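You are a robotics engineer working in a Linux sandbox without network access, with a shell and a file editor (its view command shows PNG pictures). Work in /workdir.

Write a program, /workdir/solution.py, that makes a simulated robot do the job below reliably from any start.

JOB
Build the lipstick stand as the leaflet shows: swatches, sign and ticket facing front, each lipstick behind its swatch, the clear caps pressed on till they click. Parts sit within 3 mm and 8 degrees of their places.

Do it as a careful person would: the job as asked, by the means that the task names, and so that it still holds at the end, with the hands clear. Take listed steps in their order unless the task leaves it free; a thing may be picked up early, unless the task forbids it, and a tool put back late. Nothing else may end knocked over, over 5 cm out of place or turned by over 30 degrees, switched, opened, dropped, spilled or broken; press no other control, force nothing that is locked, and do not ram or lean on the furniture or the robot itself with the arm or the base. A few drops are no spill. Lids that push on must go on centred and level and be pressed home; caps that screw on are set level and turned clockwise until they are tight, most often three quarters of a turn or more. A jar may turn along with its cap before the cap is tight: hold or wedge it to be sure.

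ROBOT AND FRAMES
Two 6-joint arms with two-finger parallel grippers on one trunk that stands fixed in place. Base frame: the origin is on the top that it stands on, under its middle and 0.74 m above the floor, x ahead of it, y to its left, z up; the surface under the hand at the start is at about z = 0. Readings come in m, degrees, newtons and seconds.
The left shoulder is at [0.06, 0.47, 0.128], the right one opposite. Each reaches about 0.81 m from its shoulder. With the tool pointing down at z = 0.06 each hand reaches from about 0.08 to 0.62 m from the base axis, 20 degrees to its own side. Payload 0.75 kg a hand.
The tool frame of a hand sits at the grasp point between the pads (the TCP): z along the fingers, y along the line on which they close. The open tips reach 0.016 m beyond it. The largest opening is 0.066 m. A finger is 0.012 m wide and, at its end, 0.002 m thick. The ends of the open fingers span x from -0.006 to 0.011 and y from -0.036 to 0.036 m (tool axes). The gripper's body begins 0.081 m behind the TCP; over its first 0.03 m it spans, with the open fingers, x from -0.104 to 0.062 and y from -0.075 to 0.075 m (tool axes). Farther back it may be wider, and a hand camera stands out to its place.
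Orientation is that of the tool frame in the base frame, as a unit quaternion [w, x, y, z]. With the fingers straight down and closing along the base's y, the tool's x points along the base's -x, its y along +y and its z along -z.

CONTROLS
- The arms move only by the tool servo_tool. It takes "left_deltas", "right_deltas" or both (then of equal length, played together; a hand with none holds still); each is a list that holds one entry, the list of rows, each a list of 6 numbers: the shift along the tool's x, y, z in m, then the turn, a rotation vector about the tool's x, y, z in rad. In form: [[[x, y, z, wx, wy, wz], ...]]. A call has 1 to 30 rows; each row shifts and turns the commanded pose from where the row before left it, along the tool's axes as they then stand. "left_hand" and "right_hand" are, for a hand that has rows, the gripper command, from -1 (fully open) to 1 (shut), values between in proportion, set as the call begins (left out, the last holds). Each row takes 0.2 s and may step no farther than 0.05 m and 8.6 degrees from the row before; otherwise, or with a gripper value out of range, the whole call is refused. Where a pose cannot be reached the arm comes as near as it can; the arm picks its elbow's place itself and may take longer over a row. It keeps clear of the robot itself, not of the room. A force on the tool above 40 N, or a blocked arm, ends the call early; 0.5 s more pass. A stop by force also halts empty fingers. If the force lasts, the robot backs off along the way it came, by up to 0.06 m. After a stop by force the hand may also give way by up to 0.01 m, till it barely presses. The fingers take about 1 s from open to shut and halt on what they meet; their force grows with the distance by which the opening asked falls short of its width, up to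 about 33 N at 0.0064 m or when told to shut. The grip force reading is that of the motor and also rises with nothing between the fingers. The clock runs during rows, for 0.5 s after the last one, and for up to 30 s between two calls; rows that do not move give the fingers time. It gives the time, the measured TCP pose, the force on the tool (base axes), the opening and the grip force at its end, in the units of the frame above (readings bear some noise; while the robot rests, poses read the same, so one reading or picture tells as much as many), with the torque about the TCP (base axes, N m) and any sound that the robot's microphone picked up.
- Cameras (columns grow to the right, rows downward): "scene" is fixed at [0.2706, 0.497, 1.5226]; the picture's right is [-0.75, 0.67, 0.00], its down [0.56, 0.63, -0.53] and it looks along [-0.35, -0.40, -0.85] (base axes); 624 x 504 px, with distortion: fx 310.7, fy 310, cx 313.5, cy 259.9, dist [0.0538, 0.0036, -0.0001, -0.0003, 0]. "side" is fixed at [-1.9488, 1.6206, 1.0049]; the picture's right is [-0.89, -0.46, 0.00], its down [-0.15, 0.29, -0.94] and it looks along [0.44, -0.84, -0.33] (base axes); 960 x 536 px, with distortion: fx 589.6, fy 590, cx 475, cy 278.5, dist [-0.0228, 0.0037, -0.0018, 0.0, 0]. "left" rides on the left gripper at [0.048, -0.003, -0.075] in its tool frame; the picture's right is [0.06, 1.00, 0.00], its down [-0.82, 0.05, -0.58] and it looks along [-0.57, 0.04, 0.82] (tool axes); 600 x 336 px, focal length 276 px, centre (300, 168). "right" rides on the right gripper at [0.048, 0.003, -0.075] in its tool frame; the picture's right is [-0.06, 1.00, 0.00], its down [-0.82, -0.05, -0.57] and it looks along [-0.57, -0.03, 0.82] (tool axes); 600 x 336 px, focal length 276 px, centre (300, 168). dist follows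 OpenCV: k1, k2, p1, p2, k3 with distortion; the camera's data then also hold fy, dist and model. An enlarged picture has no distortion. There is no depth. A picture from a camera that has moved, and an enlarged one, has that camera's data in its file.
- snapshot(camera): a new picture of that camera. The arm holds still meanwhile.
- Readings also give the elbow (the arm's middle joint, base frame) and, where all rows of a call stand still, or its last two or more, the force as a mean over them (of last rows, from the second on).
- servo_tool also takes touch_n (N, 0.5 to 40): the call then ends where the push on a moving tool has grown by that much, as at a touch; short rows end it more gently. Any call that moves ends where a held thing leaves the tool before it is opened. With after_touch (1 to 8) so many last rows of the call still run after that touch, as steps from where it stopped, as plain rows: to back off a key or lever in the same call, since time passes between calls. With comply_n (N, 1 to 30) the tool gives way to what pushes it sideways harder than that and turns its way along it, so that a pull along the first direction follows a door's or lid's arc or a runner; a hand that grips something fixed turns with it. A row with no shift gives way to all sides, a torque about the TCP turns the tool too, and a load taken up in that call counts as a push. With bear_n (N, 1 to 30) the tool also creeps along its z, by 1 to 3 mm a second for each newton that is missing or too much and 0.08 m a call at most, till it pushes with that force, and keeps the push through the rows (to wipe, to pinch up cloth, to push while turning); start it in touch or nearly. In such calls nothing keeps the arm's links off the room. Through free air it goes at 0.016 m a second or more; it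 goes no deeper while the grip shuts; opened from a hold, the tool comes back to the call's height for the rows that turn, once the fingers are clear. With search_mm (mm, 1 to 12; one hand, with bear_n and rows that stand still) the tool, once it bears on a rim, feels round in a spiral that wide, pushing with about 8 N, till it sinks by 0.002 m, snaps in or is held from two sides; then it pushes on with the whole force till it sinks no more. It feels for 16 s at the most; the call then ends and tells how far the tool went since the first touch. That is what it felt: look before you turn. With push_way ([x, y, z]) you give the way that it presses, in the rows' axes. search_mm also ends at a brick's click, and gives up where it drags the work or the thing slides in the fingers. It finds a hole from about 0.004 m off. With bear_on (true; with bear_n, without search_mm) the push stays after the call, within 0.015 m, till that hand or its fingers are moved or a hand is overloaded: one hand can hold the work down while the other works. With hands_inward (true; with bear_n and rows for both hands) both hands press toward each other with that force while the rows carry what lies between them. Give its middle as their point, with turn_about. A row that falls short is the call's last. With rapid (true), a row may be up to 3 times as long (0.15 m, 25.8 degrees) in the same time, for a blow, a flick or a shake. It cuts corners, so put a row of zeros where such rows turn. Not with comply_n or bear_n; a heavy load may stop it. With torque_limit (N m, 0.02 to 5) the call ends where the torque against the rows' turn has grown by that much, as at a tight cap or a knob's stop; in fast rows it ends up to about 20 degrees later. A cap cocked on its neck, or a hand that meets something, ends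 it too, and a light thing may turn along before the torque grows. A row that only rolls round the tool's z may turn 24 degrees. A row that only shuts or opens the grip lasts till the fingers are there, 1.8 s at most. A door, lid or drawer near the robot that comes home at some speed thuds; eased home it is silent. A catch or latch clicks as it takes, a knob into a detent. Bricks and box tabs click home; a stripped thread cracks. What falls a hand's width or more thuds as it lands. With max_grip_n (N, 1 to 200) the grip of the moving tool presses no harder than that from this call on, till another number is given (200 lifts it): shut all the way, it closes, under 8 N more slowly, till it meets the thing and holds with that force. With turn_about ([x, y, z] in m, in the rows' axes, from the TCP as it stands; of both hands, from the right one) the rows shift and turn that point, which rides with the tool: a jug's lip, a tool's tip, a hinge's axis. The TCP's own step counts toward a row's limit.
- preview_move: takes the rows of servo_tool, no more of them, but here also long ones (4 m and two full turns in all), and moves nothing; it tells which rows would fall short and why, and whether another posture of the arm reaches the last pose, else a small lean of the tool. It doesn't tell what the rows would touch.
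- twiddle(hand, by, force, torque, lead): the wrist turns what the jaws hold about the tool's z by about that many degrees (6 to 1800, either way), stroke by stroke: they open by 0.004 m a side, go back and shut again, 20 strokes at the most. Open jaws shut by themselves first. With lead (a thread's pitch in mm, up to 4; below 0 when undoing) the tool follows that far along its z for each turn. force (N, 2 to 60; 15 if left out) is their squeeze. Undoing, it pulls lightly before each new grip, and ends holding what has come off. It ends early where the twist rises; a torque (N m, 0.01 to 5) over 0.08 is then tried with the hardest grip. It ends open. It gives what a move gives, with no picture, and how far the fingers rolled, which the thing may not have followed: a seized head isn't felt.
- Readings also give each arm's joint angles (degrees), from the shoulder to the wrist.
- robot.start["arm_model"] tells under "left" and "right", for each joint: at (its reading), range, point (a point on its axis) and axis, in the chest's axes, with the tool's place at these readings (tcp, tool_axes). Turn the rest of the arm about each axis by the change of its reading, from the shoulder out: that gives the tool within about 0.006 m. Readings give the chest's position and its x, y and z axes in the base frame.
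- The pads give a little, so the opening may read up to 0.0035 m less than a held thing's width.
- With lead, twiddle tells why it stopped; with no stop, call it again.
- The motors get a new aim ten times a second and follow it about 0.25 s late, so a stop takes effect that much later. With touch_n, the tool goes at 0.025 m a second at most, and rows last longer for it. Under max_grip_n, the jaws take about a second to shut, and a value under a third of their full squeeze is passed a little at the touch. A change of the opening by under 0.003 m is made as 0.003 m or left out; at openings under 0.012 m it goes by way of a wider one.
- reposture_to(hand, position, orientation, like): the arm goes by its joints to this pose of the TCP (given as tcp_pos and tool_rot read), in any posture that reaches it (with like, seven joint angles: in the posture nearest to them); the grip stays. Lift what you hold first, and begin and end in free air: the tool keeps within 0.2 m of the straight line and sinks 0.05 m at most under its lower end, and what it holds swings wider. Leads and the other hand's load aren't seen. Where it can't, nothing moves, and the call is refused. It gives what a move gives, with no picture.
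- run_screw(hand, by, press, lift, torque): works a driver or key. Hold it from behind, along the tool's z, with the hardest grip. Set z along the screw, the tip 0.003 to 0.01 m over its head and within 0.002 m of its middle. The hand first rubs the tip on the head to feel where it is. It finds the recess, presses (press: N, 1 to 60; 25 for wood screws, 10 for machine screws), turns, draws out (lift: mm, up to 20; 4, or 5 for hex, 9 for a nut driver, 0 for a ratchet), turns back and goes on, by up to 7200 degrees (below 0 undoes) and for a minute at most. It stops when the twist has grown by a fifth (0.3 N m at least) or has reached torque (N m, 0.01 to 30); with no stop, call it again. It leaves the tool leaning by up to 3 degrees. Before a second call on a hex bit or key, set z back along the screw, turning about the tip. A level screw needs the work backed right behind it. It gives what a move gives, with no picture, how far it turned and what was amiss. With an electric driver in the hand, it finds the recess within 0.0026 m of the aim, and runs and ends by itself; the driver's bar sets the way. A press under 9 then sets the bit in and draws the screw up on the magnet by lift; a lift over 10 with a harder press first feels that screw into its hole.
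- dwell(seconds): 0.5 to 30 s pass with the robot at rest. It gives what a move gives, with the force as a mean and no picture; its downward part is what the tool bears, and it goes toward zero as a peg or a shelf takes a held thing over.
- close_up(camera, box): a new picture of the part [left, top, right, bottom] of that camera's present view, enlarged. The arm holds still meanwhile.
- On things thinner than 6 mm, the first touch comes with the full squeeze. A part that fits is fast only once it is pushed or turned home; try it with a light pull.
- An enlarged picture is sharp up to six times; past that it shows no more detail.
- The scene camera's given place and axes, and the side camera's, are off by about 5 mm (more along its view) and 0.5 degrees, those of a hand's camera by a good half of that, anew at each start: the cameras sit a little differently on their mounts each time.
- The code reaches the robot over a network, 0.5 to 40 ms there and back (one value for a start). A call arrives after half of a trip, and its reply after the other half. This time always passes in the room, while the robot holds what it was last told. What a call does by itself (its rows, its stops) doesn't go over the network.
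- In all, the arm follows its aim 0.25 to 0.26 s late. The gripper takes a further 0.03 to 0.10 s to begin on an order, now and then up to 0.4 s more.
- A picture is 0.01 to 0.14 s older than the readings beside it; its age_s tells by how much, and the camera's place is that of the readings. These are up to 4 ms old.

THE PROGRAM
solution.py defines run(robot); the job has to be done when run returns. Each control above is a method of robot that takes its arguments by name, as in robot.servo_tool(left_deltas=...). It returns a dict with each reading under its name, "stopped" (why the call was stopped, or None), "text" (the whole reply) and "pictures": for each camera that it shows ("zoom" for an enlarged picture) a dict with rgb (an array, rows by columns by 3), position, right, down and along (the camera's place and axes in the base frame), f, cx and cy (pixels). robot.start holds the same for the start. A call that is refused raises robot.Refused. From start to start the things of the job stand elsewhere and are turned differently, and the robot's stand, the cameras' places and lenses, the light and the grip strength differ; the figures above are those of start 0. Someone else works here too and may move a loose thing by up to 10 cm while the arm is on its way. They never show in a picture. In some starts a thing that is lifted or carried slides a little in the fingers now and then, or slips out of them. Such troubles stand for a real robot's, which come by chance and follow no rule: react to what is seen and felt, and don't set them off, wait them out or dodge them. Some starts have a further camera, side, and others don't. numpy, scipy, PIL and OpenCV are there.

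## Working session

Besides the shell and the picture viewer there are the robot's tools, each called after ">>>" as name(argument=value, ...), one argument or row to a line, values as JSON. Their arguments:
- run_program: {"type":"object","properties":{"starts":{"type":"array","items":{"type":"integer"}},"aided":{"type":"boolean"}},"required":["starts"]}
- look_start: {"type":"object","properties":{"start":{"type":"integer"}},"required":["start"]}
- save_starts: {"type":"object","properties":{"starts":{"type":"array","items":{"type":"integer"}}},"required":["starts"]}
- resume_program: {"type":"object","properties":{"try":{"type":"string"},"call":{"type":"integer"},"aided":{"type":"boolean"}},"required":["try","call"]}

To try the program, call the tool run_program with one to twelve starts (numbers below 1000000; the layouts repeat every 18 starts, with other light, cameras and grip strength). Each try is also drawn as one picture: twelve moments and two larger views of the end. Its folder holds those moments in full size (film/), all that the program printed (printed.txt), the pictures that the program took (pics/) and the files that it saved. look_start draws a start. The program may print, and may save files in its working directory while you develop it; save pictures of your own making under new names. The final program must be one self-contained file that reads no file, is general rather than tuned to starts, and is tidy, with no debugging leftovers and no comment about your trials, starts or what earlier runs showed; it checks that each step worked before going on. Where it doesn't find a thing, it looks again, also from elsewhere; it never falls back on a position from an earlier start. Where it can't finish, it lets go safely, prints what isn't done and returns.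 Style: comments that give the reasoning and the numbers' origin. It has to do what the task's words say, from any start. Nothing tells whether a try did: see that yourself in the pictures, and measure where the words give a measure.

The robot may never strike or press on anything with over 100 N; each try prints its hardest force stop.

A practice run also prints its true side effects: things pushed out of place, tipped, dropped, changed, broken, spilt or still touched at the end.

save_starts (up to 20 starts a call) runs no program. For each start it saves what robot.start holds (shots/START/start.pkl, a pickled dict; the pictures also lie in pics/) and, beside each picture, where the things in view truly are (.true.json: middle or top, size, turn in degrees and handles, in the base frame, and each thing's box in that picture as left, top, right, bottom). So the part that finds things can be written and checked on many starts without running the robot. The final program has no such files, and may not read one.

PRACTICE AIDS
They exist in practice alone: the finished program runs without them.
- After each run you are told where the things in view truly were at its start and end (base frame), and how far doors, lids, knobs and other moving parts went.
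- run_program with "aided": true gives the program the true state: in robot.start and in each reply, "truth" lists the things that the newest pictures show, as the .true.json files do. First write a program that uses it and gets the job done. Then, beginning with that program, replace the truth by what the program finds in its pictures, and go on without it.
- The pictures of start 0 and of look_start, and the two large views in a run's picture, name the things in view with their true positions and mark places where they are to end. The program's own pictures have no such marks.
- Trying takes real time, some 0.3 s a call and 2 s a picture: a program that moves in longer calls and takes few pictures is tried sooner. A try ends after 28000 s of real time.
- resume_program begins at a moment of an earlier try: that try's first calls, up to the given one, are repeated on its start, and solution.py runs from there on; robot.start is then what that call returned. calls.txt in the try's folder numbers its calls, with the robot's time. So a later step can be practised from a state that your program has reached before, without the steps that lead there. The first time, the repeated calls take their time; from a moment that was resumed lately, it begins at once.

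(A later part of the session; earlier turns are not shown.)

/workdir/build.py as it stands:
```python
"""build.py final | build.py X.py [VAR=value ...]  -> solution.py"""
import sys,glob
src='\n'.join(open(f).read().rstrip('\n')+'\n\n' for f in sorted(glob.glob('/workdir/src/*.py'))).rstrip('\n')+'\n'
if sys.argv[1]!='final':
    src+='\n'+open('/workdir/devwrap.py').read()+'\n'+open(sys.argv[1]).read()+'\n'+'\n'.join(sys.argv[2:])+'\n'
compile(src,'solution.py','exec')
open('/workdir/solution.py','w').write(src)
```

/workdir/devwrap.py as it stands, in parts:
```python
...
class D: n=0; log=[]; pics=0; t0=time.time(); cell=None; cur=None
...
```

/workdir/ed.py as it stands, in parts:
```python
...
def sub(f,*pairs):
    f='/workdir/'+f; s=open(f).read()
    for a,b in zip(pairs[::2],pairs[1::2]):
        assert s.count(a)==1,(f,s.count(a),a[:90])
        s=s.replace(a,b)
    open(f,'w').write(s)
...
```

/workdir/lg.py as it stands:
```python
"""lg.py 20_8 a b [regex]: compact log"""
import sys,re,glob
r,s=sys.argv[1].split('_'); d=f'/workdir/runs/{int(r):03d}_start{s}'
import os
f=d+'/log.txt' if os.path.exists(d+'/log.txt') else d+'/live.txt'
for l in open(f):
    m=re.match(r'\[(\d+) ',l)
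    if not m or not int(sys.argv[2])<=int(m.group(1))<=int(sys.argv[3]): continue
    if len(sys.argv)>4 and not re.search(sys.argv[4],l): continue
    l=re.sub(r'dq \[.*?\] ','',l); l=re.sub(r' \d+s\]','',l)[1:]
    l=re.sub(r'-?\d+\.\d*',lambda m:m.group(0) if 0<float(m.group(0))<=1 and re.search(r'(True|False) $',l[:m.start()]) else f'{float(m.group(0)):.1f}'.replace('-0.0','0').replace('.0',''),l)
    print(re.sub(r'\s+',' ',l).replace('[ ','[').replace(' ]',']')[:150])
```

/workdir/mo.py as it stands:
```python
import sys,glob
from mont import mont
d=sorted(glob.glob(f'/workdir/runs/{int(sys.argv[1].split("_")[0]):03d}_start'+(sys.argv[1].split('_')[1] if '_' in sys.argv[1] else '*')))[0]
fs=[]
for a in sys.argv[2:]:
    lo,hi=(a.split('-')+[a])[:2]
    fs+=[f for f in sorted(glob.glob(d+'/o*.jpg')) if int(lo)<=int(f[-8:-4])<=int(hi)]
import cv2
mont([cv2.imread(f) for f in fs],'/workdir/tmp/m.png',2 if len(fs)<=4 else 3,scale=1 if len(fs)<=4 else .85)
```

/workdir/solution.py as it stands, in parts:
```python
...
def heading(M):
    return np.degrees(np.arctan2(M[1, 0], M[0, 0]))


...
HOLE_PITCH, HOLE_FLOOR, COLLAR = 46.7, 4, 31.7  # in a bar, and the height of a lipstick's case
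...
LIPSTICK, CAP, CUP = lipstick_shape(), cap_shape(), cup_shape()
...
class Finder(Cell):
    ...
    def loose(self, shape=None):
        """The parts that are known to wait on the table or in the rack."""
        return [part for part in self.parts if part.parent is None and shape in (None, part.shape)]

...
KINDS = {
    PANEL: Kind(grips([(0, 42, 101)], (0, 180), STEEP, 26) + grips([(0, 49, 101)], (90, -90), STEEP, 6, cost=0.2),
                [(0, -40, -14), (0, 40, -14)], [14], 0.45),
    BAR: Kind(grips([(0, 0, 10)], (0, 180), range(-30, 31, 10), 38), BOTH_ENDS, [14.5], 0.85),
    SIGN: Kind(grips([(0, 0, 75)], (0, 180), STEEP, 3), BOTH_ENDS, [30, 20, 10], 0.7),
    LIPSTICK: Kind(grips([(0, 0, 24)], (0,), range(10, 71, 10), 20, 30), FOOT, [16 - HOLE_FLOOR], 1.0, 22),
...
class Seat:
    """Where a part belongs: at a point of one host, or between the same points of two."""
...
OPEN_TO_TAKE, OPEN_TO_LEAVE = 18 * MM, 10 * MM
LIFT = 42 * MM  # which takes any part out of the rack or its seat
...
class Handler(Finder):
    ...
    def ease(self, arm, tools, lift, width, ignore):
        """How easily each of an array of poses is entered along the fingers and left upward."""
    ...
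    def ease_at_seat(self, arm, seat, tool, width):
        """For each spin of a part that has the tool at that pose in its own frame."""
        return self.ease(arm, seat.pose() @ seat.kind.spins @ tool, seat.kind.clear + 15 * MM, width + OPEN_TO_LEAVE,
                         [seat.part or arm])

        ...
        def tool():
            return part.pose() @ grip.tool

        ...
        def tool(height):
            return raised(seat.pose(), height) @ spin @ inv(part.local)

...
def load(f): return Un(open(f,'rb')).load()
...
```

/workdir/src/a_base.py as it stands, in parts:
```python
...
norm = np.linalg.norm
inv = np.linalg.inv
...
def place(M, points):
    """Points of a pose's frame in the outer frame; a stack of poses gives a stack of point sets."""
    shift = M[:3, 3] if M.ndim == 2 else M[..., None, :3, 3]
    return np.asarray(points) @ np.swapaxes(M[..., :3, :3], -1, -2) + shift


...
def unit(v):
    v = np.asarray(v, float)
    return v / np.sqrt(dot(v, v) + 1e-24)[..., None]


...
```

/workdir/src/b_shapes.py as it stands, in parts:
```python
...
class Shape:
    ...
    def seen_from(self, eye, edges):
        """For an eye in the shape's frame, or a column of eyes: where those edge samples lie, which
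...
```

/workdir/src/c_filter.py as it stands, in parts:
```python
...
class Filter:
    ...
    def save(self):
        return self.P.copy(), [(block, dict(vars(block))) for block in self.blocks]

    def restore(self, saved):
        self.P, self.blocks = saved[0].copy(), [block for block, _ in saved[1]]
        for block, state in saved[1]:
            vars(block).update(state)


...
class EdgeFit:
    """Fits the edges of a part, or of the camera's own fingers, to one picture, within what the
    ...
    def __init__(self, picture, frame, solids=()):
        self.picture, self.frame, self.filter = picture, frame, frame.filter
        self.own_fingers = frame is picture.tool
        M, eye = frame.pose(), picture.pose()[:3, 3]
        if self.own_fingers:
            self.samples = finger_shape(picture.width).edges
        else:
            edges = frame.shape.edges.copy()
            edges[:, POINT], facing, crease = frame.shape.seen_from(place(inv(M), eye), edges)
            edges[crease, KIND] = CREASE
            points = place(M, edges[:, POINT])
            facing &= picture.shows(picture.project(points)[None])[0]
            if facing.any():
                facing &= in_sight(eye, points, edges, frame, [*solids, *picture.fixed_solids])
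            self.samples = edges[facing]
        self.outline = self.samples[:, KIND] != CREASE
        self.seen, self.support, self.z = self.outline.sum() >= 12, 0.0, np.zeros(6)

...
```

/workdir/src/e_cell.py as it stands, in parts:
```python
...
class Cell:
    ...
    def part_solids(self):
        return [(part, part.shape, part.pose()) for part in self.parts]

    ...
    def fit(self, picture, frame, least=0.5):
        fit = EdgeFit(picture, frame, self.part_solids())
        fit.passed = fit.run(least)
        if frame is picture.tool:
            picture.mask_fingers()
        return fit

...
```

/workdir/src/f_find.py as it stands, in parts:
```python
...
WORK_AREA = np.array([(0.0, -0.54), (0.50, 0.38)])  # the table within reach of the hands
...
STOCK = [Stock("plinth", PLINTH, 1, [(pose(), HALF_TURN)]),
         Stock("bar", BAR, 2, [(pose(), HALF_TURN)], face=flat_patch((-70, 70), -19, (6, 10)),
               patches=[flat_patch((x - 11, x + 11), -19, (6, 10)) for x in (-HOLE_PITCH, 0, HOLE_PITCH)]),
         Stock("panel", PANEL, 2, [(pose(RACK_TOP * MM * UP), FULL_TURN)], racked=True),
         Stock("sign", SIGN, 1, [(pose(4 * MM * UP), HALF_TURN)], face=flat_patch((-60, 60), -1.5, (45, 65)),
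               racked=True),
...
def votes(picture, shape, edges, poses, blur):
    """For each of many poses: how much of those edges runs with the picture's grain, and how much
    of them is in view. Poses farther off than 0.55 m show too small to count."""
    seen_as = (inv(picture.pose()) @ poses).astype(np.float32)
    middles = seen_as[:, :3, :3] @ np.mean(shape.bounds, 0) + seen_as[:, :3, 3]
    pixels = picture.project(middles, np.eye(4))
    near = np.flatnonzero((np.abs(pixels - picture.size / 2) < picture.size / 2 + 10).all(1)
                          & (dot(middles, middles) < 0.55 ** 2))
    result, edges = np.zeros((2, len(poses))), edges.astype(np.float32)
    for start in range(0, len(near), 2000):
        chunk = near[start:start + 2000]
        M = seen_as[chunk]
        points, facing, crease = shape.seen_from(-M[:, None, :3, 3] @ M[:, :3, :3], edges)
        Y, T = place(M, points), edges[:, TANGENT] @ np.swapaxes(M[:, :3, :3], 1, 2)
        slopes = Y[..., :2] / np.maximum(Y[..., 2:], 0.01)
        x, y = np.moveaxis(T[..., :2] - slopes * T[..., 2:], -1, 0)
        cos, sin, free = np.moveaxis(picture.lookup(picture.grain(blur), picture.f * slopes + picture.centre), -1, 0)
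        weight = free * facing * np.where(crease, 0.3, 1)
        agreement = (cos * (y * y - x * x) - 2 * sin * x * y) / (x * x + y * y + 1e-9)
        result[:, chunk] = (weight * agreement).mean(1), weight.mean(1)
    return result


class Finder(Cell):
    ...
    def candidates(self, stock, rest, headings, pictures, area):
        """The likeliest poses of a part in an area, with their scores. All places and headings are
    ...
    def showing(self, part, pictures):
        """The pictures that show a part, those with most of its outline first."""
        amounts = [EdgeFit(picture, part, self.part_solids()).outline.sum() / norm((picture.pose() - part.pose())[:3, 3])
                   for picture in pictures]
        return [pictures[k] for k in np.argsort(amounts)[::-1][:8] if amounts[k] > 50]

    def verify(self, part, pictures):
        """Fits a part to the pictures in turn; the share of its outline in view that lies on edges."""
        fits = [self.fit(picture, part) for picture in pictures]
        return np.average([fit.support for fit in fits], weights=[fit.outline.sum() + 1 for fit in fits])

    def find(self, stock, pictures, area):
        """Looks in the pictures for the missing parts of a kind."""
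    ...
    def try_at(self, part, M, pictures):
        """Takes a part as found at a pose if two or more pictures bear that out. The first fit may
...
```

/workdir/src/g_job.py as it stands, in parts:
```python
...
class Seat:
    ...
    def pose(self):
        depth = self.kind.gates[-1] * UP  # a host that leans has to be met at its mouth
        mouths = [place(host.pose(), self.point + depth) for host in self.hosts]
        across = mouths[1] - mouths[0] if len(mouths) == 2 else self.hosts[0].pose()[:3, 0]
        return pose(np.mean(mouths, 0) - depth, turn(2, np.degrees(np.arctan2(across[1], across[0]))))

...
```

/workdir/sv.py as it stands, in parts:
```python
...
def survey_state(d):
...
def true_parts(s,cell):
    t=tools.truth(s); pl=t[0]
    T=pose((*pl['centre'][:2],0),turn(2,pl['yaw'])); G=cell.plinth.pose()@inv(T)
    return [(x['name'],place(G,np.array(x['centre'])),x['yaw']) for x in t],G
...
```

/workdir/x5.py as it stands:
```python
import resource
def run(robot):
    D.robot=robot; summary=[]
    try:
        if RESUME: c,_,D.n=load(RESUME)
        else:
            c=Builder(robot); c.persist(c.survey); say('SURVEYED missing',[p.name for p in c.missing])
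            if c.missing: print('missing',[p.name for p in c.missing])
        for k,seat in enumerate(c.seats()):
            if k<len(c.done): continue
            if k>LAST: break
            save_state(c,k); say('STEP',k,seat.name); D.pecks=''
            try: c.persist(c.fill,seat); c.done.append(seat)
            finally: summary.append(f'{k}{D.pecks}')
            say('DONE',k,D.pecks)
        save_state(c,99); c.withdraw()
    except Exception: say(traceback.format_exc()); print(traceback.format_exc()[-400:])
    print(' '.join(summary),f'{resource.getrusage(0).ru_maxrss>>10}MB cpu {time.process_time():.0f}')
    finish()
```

```bash
cd /workdir && cat src/b_shapes.py | sed -n 1,200p
```

```text
# ----------------------------------------------------------------------------------------------
# Shapes: solids for clearance and hiding, edges for finding and fitting
# ----------------------------------------------------------------------------------------------
# How an edge shows: as any change, as a dark outline, as a dark opening, as a faint fold.
ANY, DARK, HOLE, CREASE = range(4)
# The columns of an edge sample. A cylinder's flank is kept as a point on its axis and a radius.
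POINT, TANGENT, FACE1, FACE2, KIND, NUMBER, RADIUS = slice(0, 3), slice(3, 6), slice(6, 9), slice(9, 12), 12, 13, 14


class Shape:
    """A rigid thing in its own frame. Sizes are passed in millimetres and kept in metres."""

    def __init__(self, clear=False):
        self.boxes, self.cylinders, self.clear = [], [], clear
        self.edges = np.zeros((0, 15))

    def add_edge(self, points, tangent, face1, face2, kind, radius=0):
        vectors = [np.broadcast_to(unit(v), points.shape) for v in (tangent, face1, face2)]
        number = self.edges[-1, NUMBER] + 1 if len(self.edges) else 0
        rows = np.hstack([points * MM, *vectors, np.tile([kind, number, radius * MM], (len(points), 1))])
        self.edges = np.vstack([self.edges, rows])

    def line(self, a, b, face1, face2, kind=ANY, trim=1.5, radius=0):
        a, b = np.array(a, float), np.array(b, float)
        length = norm(b - a)
        trim = min(trim, 0.35 * length)
        along = np.linspace(trim, length - trim, int(np.clip(length / 2, 2, 50)))
        self.add_edge(a + along[:, None] * unit(b - a), b - a, face1, face2, kind, radius)

    def ring(self, centre, radius, face=UP, kind=ANY, wall=1):
        """A circle round a vertical axis, where a face meets a wall that looks outward (1) or inward (-1)."""
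        a = np.linspace(0, 2 * np.pi, 32, endpoint=False)
        for out in np.split(np.c_[np.cos(a), np.sin(a), 0 * a], 4):
            self.add_edge(centre + radius * out, np.cross(UP, out), face, wall * out, kind)

    def slot(self, x, y, z, width, length):
        corners = np.array([(-1, -1, 0), (1, -1, 0), (1, 1, 0), (-1, 1, 0)]) * [width / 2, length / 2, 0] + [x, y, z]
        for a, b in zip(corners, np.roll(corners, -1, 0)):
            self.line(a, b, UP, np.cross(UP, b - a), HOLE)

    def imprint(self, xs, y, zs):
        """A printed rectangle on a face that looks to the front."""
        corners = np.array([(xs[0], y, zs[0]), (xs[1], y, zs[0]), (xs[1], y, zs[1]), (xs[0], y, zs[1])])
        for a, b in zip(corners, np.roll(corners, -1, 0)):
            self.line(a, b, (0, -1, 0), 0 * UP)

    def prism(self, outline, axis, low, high, kind=ANY, trim=1.5):
        """The edges of an anticlockwise outline that is drawn out along an axis."""
        along = np.eye(3)[axis]
        corners = np.array(outline, float) @ np.eye(3)[[(axis + 1) % 3, (axis + 2) % 3]]
        sides = np.roll(corners, -1, 0) - corners
        normals = np.cross(sides, along)
        for k, corner in enumerate(corners):
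            for level, face in ((low, -along), (high, along)):
                start = corner + level * along
                self.line(start, start + sides[k], face, normals[k], kind, trim)
            if trim < 2 and sides[k] @ normals[k - 1] < 0:  # a wide trim marks rounded corners
                self.line(corner + low * along, corner + high * along, normals[k - 1], normals[k], kind)

    def box(self, xs, ys, zs):
        self.boxes.append(np.array([xs, ys, zs], float).T * MM)
        return self

    def block(self, width, depth, low, high, kind=ANY, trim=1.5):
        x, y = width / 2, depth / 2
        self.prism([(-x, -y), (x, -y), (x, y), (-x, y)], 2, low, high, kind, trim)
        return self.box((-x, x), (-y, y), (low, high))

    def cylinder(self, radius, low, high):
        self.cylinders.append((radius * MM, low * MM, high * MM))
        return self

    def flanks(self, radius, low, high):
        for side in (-1, 1):
            self.line((0, 0, low), (0, 0, high), 0 * UP, 0 * UP, radius=side * radius)

    def seen_from(self, eye, edges):
        """For an eye in the shape's frame, or a column of eyes: where those edge samples lie, which
        of them face it, and which are mere folds between two faces that it both sees."""
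        sight, radius, hole = eye - edges[:, POINT], edges[:, RADIUS], edges[:, KIND] == HOLE
        grazing = 0.03 * np.sqrt(dot(sight, sight))
        front1, front2 = (dot(sight, edges[:, face]) > grazing for face in (FACE1, FACE2))
        points, facing = np.broadcast_to(edges[:, POINT], sight.shape), front1 | (front2 & ~hole)
        if radius.any():
            x, y = sight[..., 0], sight[..., 1]
            angle = np.arctan2(y, x) + np.arccos(np.clip(radius / (np.hypot(x, y) + 1e-9), -1, 1))
            points = points + radius[:, None] * np.stack([np.cos(angle), np.sin(angle), 0 * x], -1)
            facing = np.where(radius != 0, np.hypot(x, y) > 2 * np.abs(radius), facing)
        return points, facing, front1 & front2 & ~hole

    def distance(self, points):
        """Signed distance of points from the solids."""
        gaps = [np.maximum(low - points, points - high) for low, high in self.boxes]
        for radius, low, high in self.cylinders:
            z = points[..., 2]
            gaps.append(np.stack([norm(points[..., :2], axis=-1) - radius, low - z, z - high], -1))
        return np.min([norm(np.maximum(g, 0), axis=-1) + np.minimum(g.max(-1), 0) for g in gaps], 0)

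    def hides(self, eye, points, grow):
        """Which points lie behind the solids, grown by that much, as seen from the eye."""
        ray = points - eye + 1e-12
        hidden = np.zeros(ray.shape[:-1], bool)
        for low, high in self.boxes:
            t0, t1 = (low - grow - eye) / ray, (high + grow - eye) / ray
            hidden |= np.maximum(np.minimum(t0, t1).max(-1), 0) < np.minimum(np.maximum(t0, t1).min(-1), 1)
        for radius, low, high in self.cylinders:
            a, b, c = ((u * v)[..., :2].sum(-1) for u, v in ((ray, ray), (ray, eye), (eye, eye)))
            half = np.sqrt(np.maximum(b * b - a * (c - (radius + grow) ** 2), 0))
            t0, t1 = (low - grow - eye[..., 2]) / ray[..., 2], (high + grow - eye[..., 2]) / ray[..., 2]
            enter = np.maximum((-b - half) / a, np.minimum(t0, t1))
            leave = np.minimum((-b + half) / a, np.maximum(t0, t1))
            hidden |= np.maximum(enter, 0) < np.minimum(leave, 1)
        return hidden

    def pieces(self):
        """The corner points of each solid."""
        around = turn(2, np.arange(0, 360, 30))[:, :, 0]
        return ([np.array(list(itertools.product(*box.T))) for box in self.boxes]
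                + [np.vstack([r * around + low * UP, r * around + high * UP]) for r, low, high in self.cylinders])

    def corners(self):
        return np.vstack(self.pieces())

    def bounds(self):
        return self.corners.min(0), self.corners.max(0)

    def skin(self):
        """Points on the shape, close enough together to stand for it in a test of clearance."""
        straight = self.edges[(self.edges[:, KIND] != HOLE) & (self.edges[:, RADIUS] == 0), POINT]
        return np.vstack([self.corners, straight[::len(straight) // 70 + 1]])


# A part's frame has x to the right, y to the back and z up as the stand is seen from the front.
PLINTH_TOP, PANEL_X, PANEL_Y, TICKET_Y, CUP_X, CUP_Y = 22, 85, 25, -66, 75, -58
LOW_STEP, HIGH_STEP, NOTCH = (0, -34, 16), (0, 8, 56), (0, 41.5, 80)  # where parts rest on a panel
HOLE_PITCH, HOLE_FLOOR, COLLAR = 46.7, 4, 31.7  # in a bar, and the height of a lipstick's case
TICKET_DEPTH, CUP_DEPTH, RACK_TOP = 10, 8, 18


def plinth_shape():
    s = Shape().block(220, 170, 2, PLINTH_TOP, DARK, trim=6)
    for side in (-1, 1):
        s.slot(side * PANEL_X, PANEL_Y, PLINTH_TOP, 6.9, 81)
        s.ring((side * CUP_X, CUP_Y, PLINTH_TOP), 18.5, kind=HOLE, wall=-1)
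    s.slot(0, TICKET_Y, PLINTH_TOP, 71, 4)
    return s


def panel_shape():
    """The origin is on the shoulder, over the middle of the tenon."""
    s = Shape()
    s.prism([(-55, 0), (-40, 0), (-40, -14), (40, -14), (40, 0), (55, 0), (55, 110), (43.7, 110), (43.7, 90),
             (39.5, 90), (39.5, 110), (29, 110), (29, 56), (16, 56), (16, 70.5), (0, 70.5), (0, 56), (-13, 56),
             (-13, 16), (-26, 16), (-26, 30.5), (-42, 30.5), (-42, 16), (-55, 16)], 0, -3, 3)
    for ys, zs in (((-40, 40), (-14, 16)), ((-55, 55), (0, 16)), ((-42, -26), (0, 30.5)), ((-13, 55), (0, 56)),
                   ((0, 16), (0, 70.5)), ((29, 55), (0, 110))):
        s.box((-3, 3), ys, zs)
    return s


def bar_shape():
    s = Shape().block(200, 38, 0, 16, trim=4)
    for x in (-HOLE_PITCH, 0, HOLE_PITCH):
        s.ring((x, 0, 15.7), 11.3, kind=HOLE, wall=-1)
        s.imprint((x - 17, x + 17), -19, (2, 14))
    for side in (-1, 1):
        s.slot(side * PANEL_X, 0, 15.6, 7.7, 17.8)
    return s


def sign_shape():
    """Its two slits straddle the panels' posts."""
    s = Shape().box((-100, 100), (-1.5, 1.5), (0, 85))
    slit = [(side * PANEL_X + dx, z) for side in (1, -1) for dx, z in ((3.75, 0), (3.75, 10), (-3.75, 10), (-3.75, 0))]
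    outline = [(-100, 82), (-97, 85), (97, 85), (100, 82), (100, 0), *slit, (-100, 0)]
    s.prism([(z, x) for x, z in outline], 1, -1.5, 1.5)
    s.imprint((-96, 96), -1.5, (29, 82.5))
    return s


def lipstick_shape():
    s = Shape().cylinder(10, 0, COLLAR).cylinder(8, COLLAR, 48).cylinder(6, 48, 68)
    for radius, low, high in ((10, 0, COLLAR), (8, COLLAR + 2, 48), (6, 50, 59)):
        s.flanks(radius, low, high)
    s.ring((0, 0, 0), 10, -UP)
    s.ring((0, 0, COLLAR), 10)
    s.ring((0, 0, 48), 8)
    return s


def cap_shape():
    """Its top is bevelled and 1.7 mm thick. The far wall of the bore shows through as a darker band."""
    s = Shape(clear=True).cylinder(10.5, 0, 43)
    s.flanks(10.5, 0, 42)
    s.ring((0, 0, 0), 10.5, -UP)
    s.ring((0, 0, 42.7), 9.7)
    s.flanks(8.5, 1, 41)
```

```bash
cd /workdir && cp -r src old/src_ctx8a && cat ed.py | head -20 && python - <<'EOF'
from ed import *
sub('b_shapes.py','''    def distance(self, points):''','''    def breadth(self, eye):
        """How broad the shape shows to an eye in its frame, up to about 1. Seen edge on, a flat
        part is a mere line, which any straight edge would match."""
        size = np.ptp(self.bounds, axis=0)
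        return np.abs(unit(eye - np.mean(self.bounds, 0))) @ (size.min() / size)

    def distance(self, points):''')
sub('f_find.py','''        points, facing, crease = shape.seen_from(-M[:, None, :3, 3] @ M[:, :3, :3], edges)
''','''        eyes = -M[:, None, :3, 3] @ M[:, :3, :3]
        points, facing, crease = shape.seen_from(eyes, edges)
''','''        weight = free * facing * np.where(crease, 0.3, 1)
''','''        weight = free * facing * np.where(crease, 0.3, 1) * shape.breadth(eyes)
''')
EOF
python build.py x5.py SAVE_PICS=True; cat > t.py <<'EOF'
from sv import *
import sys
from multiprocessing import Pool
def job(s):
    cell,pics=survey_state(f'runs/031_start{s}'); o=[]
    for p in pics[-1:]: cell.fit(p,cell.plinth)
    t,G=true_parts(s,cell)
    cell.find(STOCK[1],pics,WORK_AREA)
    for st in (STOCK[3],STOCK[2],STOCK[4]):
        T=np.array([c[:2] for n,c,y in t if st.name in n])
        part=next(p for p in cell.missing if p.stock is st); out=[]; keep=[]
        C=cell.candidates(st,*st.rests[0],pics,WORK_AREA)
        for sc,M in C[:6]:
            b=cell.filter.save(); r=cell.try_at(part,M,pics)
            ok=norm(T-part.pose()[:2,3],axis=1).min()<.008 if r else norm(T-M[:2,3],axis=1).min()<.008
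            out.append(f'{"*"*int(ok)}{sc:.2f}:{max(D.vs,default=0):.2f}')
            if ok: keep.append(M)
            if r: cell.parts.remove(part)
            cell.filter.restore(b)
        for M in keep[:st.count]:
            part=next(p for p in cell.missing if p.stock is st)
            if cell.try_at(part,M,pics): cell.missing.remove(part)
        o.append(f'{s} {st.name} '+' '.join(out))
    return '\n'.join(o)
with Pool(4) as p: print('\n'.join(p.map(job,(3,12,13,6,7,8,11,14))))
EOF
nproc; OMP_NUM_THREADS=1 python t.py
```

```text
import sys
def sub(f,*pairs):
    f='/workdir/'+f; s=open(f).read()
    for a,b in zip(pairs[::2],pairs[1::2]):
        assert s.count(a)==1,(f,s.count(a),a[:90])
        s=s.replace(a,b)
    open(f,'w').write(s)
def between(f,start,end,new):
    f='/workdir/'+f; s=open(f).read()
    assert s.count(start)==1,(f,s.count(start),start)
    i=s.index(start); j=s.index(end,i+1) if end else len(s)
    open(f,'w').write(s[:i]+new+s[j:])
2
3 sign *0.43:0.69 *0.39:0.70 0.38:0.66 0.34:0.56 0.33:0.43 0.32:0.49
3 panel 0.41:0.89 0.40:0.72 *0.40:0.94 0.39:0.82 0.38:0.76 0.36:0.78
3 ticket 0.49:0.84 0.48:0.82 *0.47:0.89 0.47:0.76 0.46:0.00 0.46:0.99
12 sign *0.39:0.87 0.39:0.68 0.37:0.53 0.35:0.52 0.35:0.51 0.35:0.79
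12 panel 0.39:0.62 0.39:0.67 *0.38:0.94 0.37:0.69 0.37:0.55 0.35:0.89
12 ticket 0.55:0.73 *0.54:0.98 0.53:0.76 0.52:0.72 0.52:0.64 0.51:0.80
13 sign *0.48:0.84 0.38:0.66 0.33:0.55 0.31:0.54 0.29:0.49 0.29:0.61
13 panel *0.38:0.96 *0.36:0.86 0.33:0.60 0.33:0.60 0.30:0.64 0.29:0.55
13 ticket 0.49:0.55 0.48:0.77 0.47:0.80 *0.46:0.95 0.45:0.61 0.45:0.79
6 sign *0.51:0.85 *0.39:0.87 0.32:0.54 0.32:0.56 0.29:0.48 0.29:0.33
6 panel *0.41:0.94 *0.38:0.93 0.28:0.48 0.28:0.49 0.27:0.46 0.26:0.46
6 ticket *0.52:0.98 *0.51:0.99 0.34:0.36 0.32:0.62 0.31:0.70 0.31:0.54
7 sign *0.51:0.88 0.34:0.51 0.33:0.51 0.32:0.40 0.30:0.40 0.29:0.28
7 panel *0.41:0.96 *0.40:0.92 0.27:0.44 0.26:0.39 *0.26:0.92 0.25:0.46
7 ticket *0.51:0.96 0.39:0.55 0.37:0.53 0.36:0.48 0.35:0.52 0.35:0.60
8 sign *0.55:0.88 *0.42:0.89 0.34:0.58 0.32:0.50 0.30:0.58 0.29:0.44
8 panel *0.40:0.89 *0.38:0.93 0.23:0.52 0.22:0.53 0.22:0.57 0.21:0.46
8 ticket *0.59:0.93 *0.55:0.93 *0.48:0.66 0.45:0.81 0.45:0.79 0.44:0.73
11 sign *0.51:0.86 0.34:0.32 0.31:0.51 0.31:0.37 0.31:0.31 0.31:0.32
11 panel *0.43:0.89 *0.41:0.88 0.33:0.35 0.33:0.30 0.32:0.30 0.29:0.34
11 ticket *0.59:0.95 0.50:0.34 0.49:0.33 0.49:0.35 *0.47:0.96 0.46:0.34
14 sign *0.57:0.86 *0.38:0.89 0.37:0.59 0.37:0.59 *0.34:0.90 0.33:0.61
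14 panel *0.41:0.94 *0.39:0.95 0.29:0.50 0.28:0.57 0.28:0.49 *0.27:0.94
14 ticket *0.55:1.00 0.35:0.37 0.34:0.28 0.34:0.33 0.33:0.35 0.33:0.61Traceback (most recent call last):
  File "<stdin>", line 2, in <module>
  File "/workdir/ed.py", line 3, in sub
    f='/workdir/'+f; s=open(f).read()
                       ~~~~^^^
FileNotFoundError: [Errno 2] No such file or directory: '/workdir/b_shapes.py'
```

```bash
cd /workdir && sed -i "s#f='/workdir/'+f; #f='/workdir/'+('src/' if f[1]=='_' else '')+f; #" ed.py && python - <<'EOF'
from ed import *
sub('b_shapes.py','''    def distance(self, points):''','''    def breadth(self, eye):
        """How broad the shape shows to an eye in its frame, up to about 1. Seen edge on, a flat
        part is a mere line, which any straight edge would match."""
        size = np.ptp(self.bounds, axis=0)
        return np.abs(unit(eye - np.mean(self.bounds, 0))) @ (size.min() / size)

    def distance(self, points):''')
sub('f_find.py','''        points, facing, crease = shape.seen_from(-M[:, None, :3, 3] @ M[:, :3, :3], edges)
''','''        eyes = -M[:, None, :3, 3] @ M[:, :3, :3]
        points, facing, crease = shape.seen_from(eyes, edges)
''','''        weight = free * facing * np.where(crease, 0.3, 1)
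''','''        weight = free * facing * np.where(crease, 0.3, 1) * shape.breadth(eyes)
''','''        return np.average([fit.support for fit in fits], weights=[fit.outline.sum() + 1 for fit in fits])''',
'''        return np.average([fit.support for fit in fits], weights=[fit.weight + 1 for fit in fits])''',
'''        amounts = [EdgeFit(picture, part, self.part_solids()).outline.sum() / norm((picture.pose() - part.pose())[:3, 3])
                   for picture in pictures]
        return [pictures[k] for k in np.argsort(amounts)[::-1][:8] if amounts[k] > 50]''',
'''        amounts = [EdgeFit(picture, part, self.part_solids()).weight / norm((picture.pose() - part.pose())[:3, 3])
                   for picture in pictures]
        return [pictures[k] for k in np.argsort(amounts)[::-1][:8] if amounts[k] > 40]''')
sub('c_filter.py','''        self.seen, self.support, self.z =''','''        self.weight = 0 if self.own_fingers else self.outline.sum() * frame.shape.breadth(place(inv(M), eye))
        self.seen, self.support, self.z =''')
EOF
python build.py x5.py SAVE_PICS=True; sed -i 's/Pool(4)/Pool(2)/; s/(3,12,13,6,7,8,11,14)/(3,12,13,8)/' t.py;  OMP_NUM_THREADS=1 python t.py; python mo.py 31_12 45-60
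```

```text
3 sign *0.38:0.82 *0.34:0.87 0.25:0.57 0.22:0.46 0.21:0.56 0.21:0.47
3 panel *0.32:0.86 *0.32:0.93 0.20:0.55 0.19:0.54 0.18:0.57 0.18:0.56
3 ticket *0.43:0.98 0.31:0.00 0.26:0.56 0.25:0.56 0.25:0.48 0.24:0.57
12 sign *0.28:0.88 0.27:0.57 0.26:0.62 0.25:0.59 0.25:0.59 0.24:0.49
12 panel *0.32:0.95 *0.31:0.97 *0.20:0.96 0.16:0.48 0.15:0.54 0.15:0.63
12 ticket *0.50:0.99 *0.43:0.98 *0.35:0.84 0.29:0.00 0.28:0.00 0.27:0.33
13 sign *0.42:0.86 *0.28:0.80 0.24:0.57 0.23:0.55 0.23:0.43 0.23:0.55
13 panel *0.36:0.96 *0.34:0.85 *0.32:0.85 0.17:0.61 0.16:0.57 0.16:0.52
13 ticket *0.48:0.96 0.34:0.64 *0.32:0.82 0.31:0.00 0.29:0.72 0.28:0.00
8 sign *0.40:0.86 0.27:0.50 0.26:0.49 0.26:0.49 0.26:0.43 0.26:0.48
8 panel *0.34:0.91 *0.31:0.93 0.16:0.36 0.15:0.37 0.15:0.39 0.14:0.36
8 ticket *0.49:0.97 *0.41:0.93 0.28:0.75 0.27:0.84 0.27:0.00 0.26:0.79
```

View /workdir/tmp/m.png

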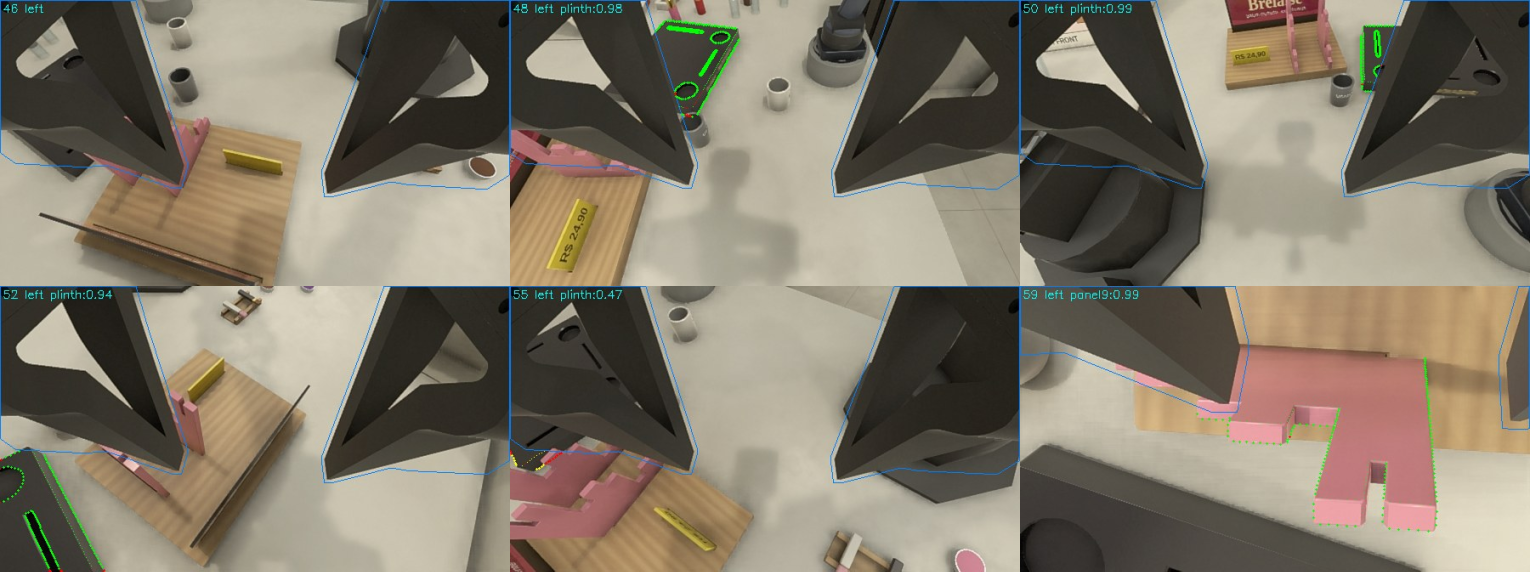

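```bash
cd /workdir && python lg.py 31_13 500 600 | sed -n '/STEP 10/,$p' | cut -c1-260 | head -32; grep -m2 "TEXT" runs/031_start13/log.txt | cut -c1-400; python lg.py 31_7 600 640 'STEP|choose|MOVE|read' | head; sed -n 200,278p src/b_shapes.py
```

```text
[489 851s] TEXT right hand out of reach, approached as far as the arm can: row 4 (row 4: the arm would meet the robot's body; short by 0.005 m and 0.0 degrees)
[498 860s] TEXT right hand out of reach, approached as far as the arm can: row 5 (row 5: the arm would meet the robot's body; short by 0.005 m and 0.0 degrees)
624 STEP 16 cap of the front right lipstick 
624 choose NONE 
624 MOVE_ASIDE cap 
624 choose NONE 
624 MOVE_ASIDE cap 
624 choose NONE 
624 MOVE_ASIDE cap 
624 choose NONE 
624 MOVE_ASIDE cap 
624 choose NONE 
def cap_shape():
    """Its top is bevelled and 1.7 mm thick. The far wall of the bore shows through as a darker band."""
    s = Shape(clear=True).cylinder(10.5, 0, 43)
    s.flanks(10.5, 0, 42)
    s.ring((0, 0, 0), 10.5, -UP)
    s.ring((0, 0, 42.7), 9.7)
    s.flanks(8.5, 1, 41)
    s.ring((0, 0, 0.7), 8.6, 0 * UP, wall=-1)
    s.ring((0, 0, 41.3), 8.5, 0 * UP, wall=-1)
    return s


def cup_shape():
    s = Shape().cylinder(17.8, 0, 42)
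    s.flanks(17.8, 0, 42)
    s.ring((0, 0, 0), 17.8, -UP)
    s.ring((0, 0, 42), 17.8)
    s.ring((0, 0, 41.5), 15, kind=HOLE, wall=-1)
    return s


PLINTH, PANEL, BAR, SIGN = plinth_shape(), panel_shape(), bar_shape(), sign_shape()
LIPSTICK, CAP, CUP = lipstick_shape(), cap_shape(), cup_shape()
TICKET = Shape().block(70, 3, 0, 40)

PINCH = np.array([3, 0, 10]) * MM  # the fingers touch with their last 12 mm; this is the middle of that
# The edges of a finger that its own camera sees against the room: the near outer edge, the tip of
# the inner face and that face's far edge, each with its outward side. y counts from the inner face.
FINGER_EDGES = (((8.3, 1.9, 15.6), (14, 13.9, -12.4), (1, 0, 1)),
                ((8.3, 0, 15.6), (-1.5, 0, 15.7), (0, -1, 0)),
                ((-1.5, 0, 15.7), (-19.5, 5, -33.9), (0, -1, 0)))
# Convex pieces of a finger (blade, knuckle, root), as sections: z, x from, x to, y from, y to.
FINGER_PIECES = (((16.2, -2, 8.5, 0, 1.8), (-35, -18.5, 21, 4, 16.5)),
                 ((-27, 12, 22, 3, 15), (-36, 12, 27.5, 3, 18), (-46, 8, 27, 3, 18)),
                 ((-35, -18.5, 21, 4, 16.5), (-52, -22, 22, 4, 40), (-62, -22, 22, 4, 40)))
# Sections that enclose the whole finger, and balls (x, y, z, radius) that enclose the rest of the
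# hand: rail, camera, the large bracket opposite it, motor and wrist.
FINGER_HULL = np.array([(-81, -22, 22, 0, 22), (-60, -22, 27, 4, 19), (-35, -20, 27.5, 4, 18),
                        (-12, -12, 16, 2, 13), (16, -2, 8.5, 0, 2)])
HAND_BALLS = MM * np.array([(x, y, -98, 18) for x in (-9, 9) for y in range(-60, 61, 20)]
                           + [(49, 0, -84, 17), (34, 0, -96, 14), (-84, -12, -126, 27), (-84, 12, -126, 27),
                              (-48, 0, -135, 24), (0, 0, -130, 33), (0, 0, -165, 35), (0, 0, -200, 42)])


def finger_shape(width):
    s = Shape()
    for side in (-1, 1):
        mirror, half = np.array([1, side, 1]), np.array([0, width / MM / 2, 0])
        for a, b, out in FINGER_EDGES:
            a, b, out = (a + half) * mirror, (b + half) * mirror, out * mirror
            for start, end in ((a, (a + b) / 2), ((a + b) / 2, b)):
                s.line(start, end, out, out, DARK, trim=1)
    return s


def finger_sections(levels):
    return zip(levels, *(np.interp(levels, FINGER_HULL[:, 0], column) for column in FINGER_HULL.T[1:]))


def hand_shape(width):
    """The hand as solids, for the other arm to keep off and to look past."""
    s = Shape().box((-27, 27), (-78, 78), (-116, -81)).box((27, 66), (-17, 17), (-110, -67))
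    s.box((-111, 0), (-39, 39), (-160, -99)).cylinder(42, -240, -110)
    sections, half = list(finger_sections((16, 9, 1, -9, -21, -36, -81))), width / MM / 2
    for (top, _, _, inner, _), (bottom, x0, x1, _, outer) in zip(sections, sections[1:]):
        s.box((x0, x1), (half + inner, half + outer), (bottom, top))
        s.box((x0, x1), (-half - outer, -half - inner), (bottom, top))
    return s


def finger_pieces(width):
    """The corner points of each convex piece of both fingers, in the tool frame."""
    return [np.array([(x * MM, side * (y * MM + width / 2), z * MM)
                      for z, x0, x1, y0, y1 in piece for x in (x0, x1) for y in (y0, y1)])
            for side in (-1, 1) for piece in FINGER_PIECES]


def finger_points(width):
    """Points over the surface of both fingers, in the tool frame."""
```

```bash
cd /workdir && python lg.py 31_13 478 520 | cut -c1-200 | head -50; cat > t.py <<'EOF'
from solution import *
import glob
f=sorted(glob.glob('runs/031_start7/state*'))[-1]; print(f)
c=load(f)[0]
for p in c.loose(): print(p.name,p.pose()[:3,3]*1000)
print(c.plinth.pose()[:3,3]*1000,heading(c.plinth.pose()))
cap=c.loose(CAP)[0]
seat=Seat('x',CAP,[c.done[10].part],(0,0,COLLAR))
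for arm,g in itertools.product(c.arms,KINDS[CAP].grips):
    a=c.ease_at_seat(arm,seat,g.tool,g.width); b=c.ease(arm,cap.pose()@seat.kind.spins@g.tool,LIFT,g.width+OPEN_TO_TAKE,[])
    print(arm.hand,g.tool[:3,2],a.max().round(2),np.isfinite(a).sum(),b.max().round(2),np.isfinite(b).sum())
EOF
python t.py
```

```text
478 track right f=331 bar True 0.89 n=167 z=1.4 [-0.1 -0.4 0 -0.1 0.1 0] 
478 track right f=331 lipstick True 0.91 n=32 z=0.6 [0.1 0.1 -0.1 0.1 0.1 0.1] 
478 seat error lipstick 0.9 0.3 0.4 
478 HOME True 
480 grip right 30.4 -> 30.6 0 
481 slide right 6 mm [0.8 0.3 0.6] F [0.4, 0.1, -5.2] w=30.6 
482 track right f=475 bar True 0.92 n=231 z=0.7 [0 -0.3 0.1 -0.1 0 0.1] 
482 track right f=475 lipstick True 0.96 n=55 z=0.8 [-0.1 0.1 0.6 0 -0.4 0] 
482 seat error lipstick 1 0.8 0.8 
482 DONE 9 +H 
482 STEP 10 front right lipstick 
482 choose lipstick [163.4 -368.7 0] right toolz [0.5 0 -0.9] toolx [-0.9 0 -0.5] w=20 spin 180 t=0.1 
483 grip right 38 -> 38.5 0 
485 follow_chain right 37 mm [0.1 -0.4 0.6] F [1, 1.1, 3.2] w=38.5 
486 track right f=544 lipstick True 0.98 n=82 z=0.8 [-0.2 0.2 0.1 0 0 0] 
487 slide right 4 mm [-0.1 0.4 -0.4] F [1.9, -1.1, 3.8] w=38.5 
487 settle right 0 calls [-0.1 0.3 -0.4 -0.1 0.3 -0.3] 
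488 track right f=428 lipstick True 0.95 n=82 z=0.8 [-0.3 0 0.1 0 0.1 0] 
489 TEXT right hand out of reach, approached as far as the arm can: row 4 (row 4: the arm would meet the robot's body; short by 0 m and 0 degrees) 
489 TROUBLE front right lipstick the right arm fell short 
490 grip right 38.5 -> 38.5 0.1 
491 slide right 4 mm [-2.8 -0.5 -0.5] F [-1.3, 0.8, -5.6] w=38.5 
491 choose lipstick [163.4 -368.7 0] right toolz [0.6 0 -0.8] toolx [-0.8 0 -0.6] w=20 spin 0 t=0.1 
492 grip right 38 -> 38.5 0 
494 follow_chain right 8 mm [-1.3 -1.7 -0.5] F [-5.6, -1.9, 0.1] w=38.5 
495 track right f=517 lipstick True 0.96 n=82 z=1.1 [-0.1 0.2 0.1 0 0 0] 
496 slide right 4 mm [1.3 0.3 0.8] F [1.7, 1.4, 2.3] w=38.5 
496 settle right 0 calls [1.3 0.3 0.9 1.3 0.3 0.9] 
497 track right f=428 lipstick True 0.99 n=82 z=0.7 [-0.3 -0.1 0.1 0 0 0] 
498 TEXT right hand out of reach, approached as far as the arm can: row 5 (row 5: the arm would meet the robot's body; short by 0 m and 0 degrees) 
498 TROUBLE front right lipstick the right arm fell short 
499 grip right 38.5 -> 38.5 0.1 
500 slide right 4 mm [-2.5 1.4 -1.9] F [-0.3, 0.2, -4.2] w=38.5 
500 choose lipstick [163.5 -368.7 0] right toolz [0.5 0 -0.9] toolx [-0.9 0 -0.5] w=20 spin 0 t=0.2 
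501 grip right 38 -> 38.5 0.1 
503 follow_chain right 5 mm [0.1 1.6 -0.2] F [4.7, 1.7, 0.5] w=38.5 
504 track right f=544 lipstick True 1.00 n=83 z=0.8 [-0.3 -0.1 0.1 0 0.1 0] 
505 slide right 4 mm [0.6 0 -0.1] F [1.1, -0.1, 3.1] w=38.5 
505 settle right 0 calls [0.7 0 -0.1 0.7 0 0] 
506 track right f=432 lipstick True 0.95 n=82 z=1 [0.1 0.2 0 0 0 0] 
507 TEXT right hand out of reach, approached as far as the arm can: row 4 (row 4: the arm would meet the robot's body; short by 0 m and 0 degrees) 
507 TROUBLE front right lipstick the right arm fell short 
508 grip right 38.5 -> 38.5 0 
509 slide right 5 mm [-3.1 0.7 0] F [-0.6, 0.7, -5] w=38.5 
509 choose lipstick [163.5 -368.8 0] right toolz [0.6 0 -0.8] toolx [-0.8 0 -0.6] w=20 spin 0 t=0.1 
510 grip right 38 -> 38.5 0 
512 follow_chain right 8 mm [-1.8 -1.4 -0.4] F [-5.6, -1.4, 0.1] w=38.5 
513 track right f=516 lipstick True 0.96 n=82 z=0.8 [-0.3 0 0.1 0 0 0] 
514 slide right 4 mm [1.5 0.4 0.9] F [1.5, -0.5, 3.6] w=38.5 
514 settle right 0 calls [1.6 0.4 0.9 1.6 0.4 0.9] 
runs/031_start7/state_0624.pkl
plinth [238.1  -34.63  -0.76]
ticket [319.85 293.54   8.23]
cup [152.98 220.94   0.02]
cup [ 90.47 128.2    0.02]
cap [  97.76 -338.87    0.  ]
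[238.1  -34.63  -0.76] -80.53430233578537
left [ 0.  0. -1.] -inf 0 -inf 0
left [ 0.17  0.   -0.98] -inf 0 -inf 0
left [ 0.34  0.   -0.94] 2.34 4 -inf 0
left [ 0.5   0.   -0.87] 2.25 5 -inf 0
left [ 0.64  0.   -0.77] 2.34 3 -inf 0
left [ 0.77  0.   -0.64] 1.57 1 -inf 0
left [ 0.87  0.   -0.5 ] -inf 0 -inf 0
left [ 0.94  0.   -0.34] -inf 0 -inf 0
right [ 0.  0. -1.] 2.79 7 -inf 0
right [ 0.17  0.   -0.98] 2.77 7 -inf 0
right [ 0.34  0.   -0.94] 2.7 9 -inf 0
right [ 0.5   0.   -0.87] 2.62 9 -inf 0
right [ 0.64  0.   -0.77] 2.52 8 -inf 0
right [ 0.77  0.   -0.64] 2.41 6 -inf 0
right [ 0.87  0.   -0.5 ] 2.3 5 -inf 0
right [ 0.94  0.   -0.34] 2.18 6 -inf 0
```

```bash
cd /workdir && cat x5.py | head -60; grep -n "foot = " old/*/e_cell.py; sed -n 95,164p src/a_base.py
```

```text
import resource
def run(robot):
    D.robot=robot; summary=[]
    try:
        if RESUME: c,_,D.n=load(RESUME)
        else:
            c=Builder(robot); c.persist(c.survey); say('SURVEYED missing',[p.name for p in c.missing])
            if c.missing: print('missing',[p.name for p in c.missing])
        for k,seat in enumerate(c.seats()):
            if k<len(c.done): continue
            if k>LAST: break
            save_state(c,k); say('STEP',k,seat.name); D.pecks=''
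            try: c.persist(c.fill,seat); c.done.append(seat)
            finally: summary.append(f'{k}{D.pecks}')
            say('DONE',k,D.pecks)
        save_state(c,99); c.withdraw()
    except Exception: say(traceback.format_exc()); print(traceback.format_exc()[-400:])
    print(' '.join(summary),f'{resource.getrusage(0).ru_maxrss>>10}MB cpu {time.process_time():.0f}')
    finish()
old/src_ctx3/e_cell.py:7:    foot = Shape().cylinder(110, 0, 30).cylinder(75, 0, 180)
old/src_ctx5a/e_cell.py:7:    foot = Shape().cylinder(110, 0, 30).cylinder(75, 0, 180)
old/src_ctx6a/e_cell.py:7:    foot = Shape().cylinder(110, 0, 30).cylinder(75, 0, 180)
old/src_ctx7a/e_cell.py:7:    foot = Shape().cylinder(110, 0, 30).cylinder(75, 0, 180)
old/src_ctx8a/e_cell.py:7:    foot = Shape().cylinder(119, 0, 100).cylinder(95, 0, 195)
def rigid(position, axes):
    """A pose from rounded axes, given as rows."""
    return pose(position, Rotation.from_matrix(np.transpose(axes)).as_matrix())


# Link lengths as arm_model gives them. Joints here are waist, shoulder, elbow, forearm roll,
# wrist bend and wrist roll, counted alike for both arms; base is the pose of the shoulder.
SHOULDER = {"left": pose((0.06, 0.47, 0.128)), "right": pose((0.06, -0.47, 0.128))}
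UPPER_ARM, ELBOW_OFFSET, FOREARM, HAND = 0.3, 0.06, 0.3, 0.1997
JOINT_AXES = (2, 1, 1, 2, 1, 2)


def links(base, q):
    """Rotations and points of the six joints, and the TCP; q may be a stack of postures."""
    q = np.asarray(q, float)
    turns = [base[:3, :3]] + [turn(axis, q[..., i]) for i, axis in enumerate(JOINT_AXES)]
    Rs = list(itertools.accumulate(turns, np.matmul))[1:]
    shoulder = np.broadcast_to(base[:3, 3], q.shape[:-1] + (3,))
    elbow = shoulder + Rs[1] @ [ELBOW_OFFSET, 0, UPPER_ARM]
    wrist = elbow + Rs[2][..., 2] * FOREARM
    return Rs, [shoulder, shoulder, elbow, wrist, wrist, wrist], wrist + Rs[5][..., 2] * HAND


def forward(base, q):
    Rs, _, tcp = links(base, q)
    return pose(tcp, Rs[5])


def inverse(base, M):
    """Joint angles, elbow up, for a tool pose or a stack of them. Out of reach the arm is straight."""
    M = inv(base) @ M
    w = M[..., :3, 3] - M[..., :3, 2] * HAND
    upper, offset = np.hypot(UPPER_ARM, ELBOW_OFFSET), np.arctan2(ELBOW_OFFSET, UPPER_ARM)
    bend = np.arccos(np.clip(((w * w).sum(-1) - upper ** 2 - FOREARM ** 2) / (2 * upper * FOREARM), -1, 1))
    rise = (np.arctan2(np.hypot(w[..., 0], w[..., 1]), w[..., 2]) - offset
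            - np.arctan2(FOREARM * np.sin(bend), upper + FOREARM * np.cos(bend)))
    arm = np.degrees([np.arctan2(w[..., 1], w[..., 0]), rise, bend + offset])
    W = np.swapaxes(turn(2, arm[0]) @ turn(1, arm[1] + arm[2]), -1, -2) @ M[..., :3, :3]
    wrist = np.degrees([np.arctan2(W[..., 1, 2], W[..., 0, 2]), np.arccos(np.clip(W[..., 2, 2], -1, 1)),
                        np.arctan2(W[..., 2, 1], -W[..., 2, 0])])
    return np.stack([*arm, *wrist], -1)


def joint_twists(base, q):
    """The tool's motion for one degree of each joint, in the form of twists()."""
    Rs, points, _ = links(base, q)
    axes = np.array([R[:, a] for R, a in zip(Rs, JOINT_AXES)])
    return np.radians(np.hstack([np.cross(points, axes), axes]).T)


def point_motion(W, points):
    """How points move with the twists that are the columns of W: points by 3 by columns."""
    return W[:3] + np.swapaxes(np.cross(W[3:].T, np.asarray(points)[:, None]), 1, 2)


def weight_moments(q):
    """The moment of the arm's weight about each joint, in kg m. The masses at the elbow, the wrist
    and the TCP are estimates; what counts is how the moments change with the posture."""
    _, points, tcp = links(pose(), q + np.vstack([np.zeros(6), np.eye(6)]))
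    heights = (0.8 * points[2] + 1.2 * points[3] + 0.45 * tcp)[:, 2]
    return np.degrees(heights[1:] - heights[0])


def joint_room(q):
    """Degrees that a posture has to spare. The bounds lie inside the joints' ranges and keep off the
    stretched elbow (11) and wrist (0); rolled far, the hand's large bracket nears the forearm."""
    room = np.minimum(q - [-120, -70, 22, -130, 15, -168], [120, 66, 165, 130, 120, 168] - q).min(-1)
    return np.minimum(room, np.interp(np.abs(q[..., 5]), (80, 130), (120, 95)) - q[..., 4])
```

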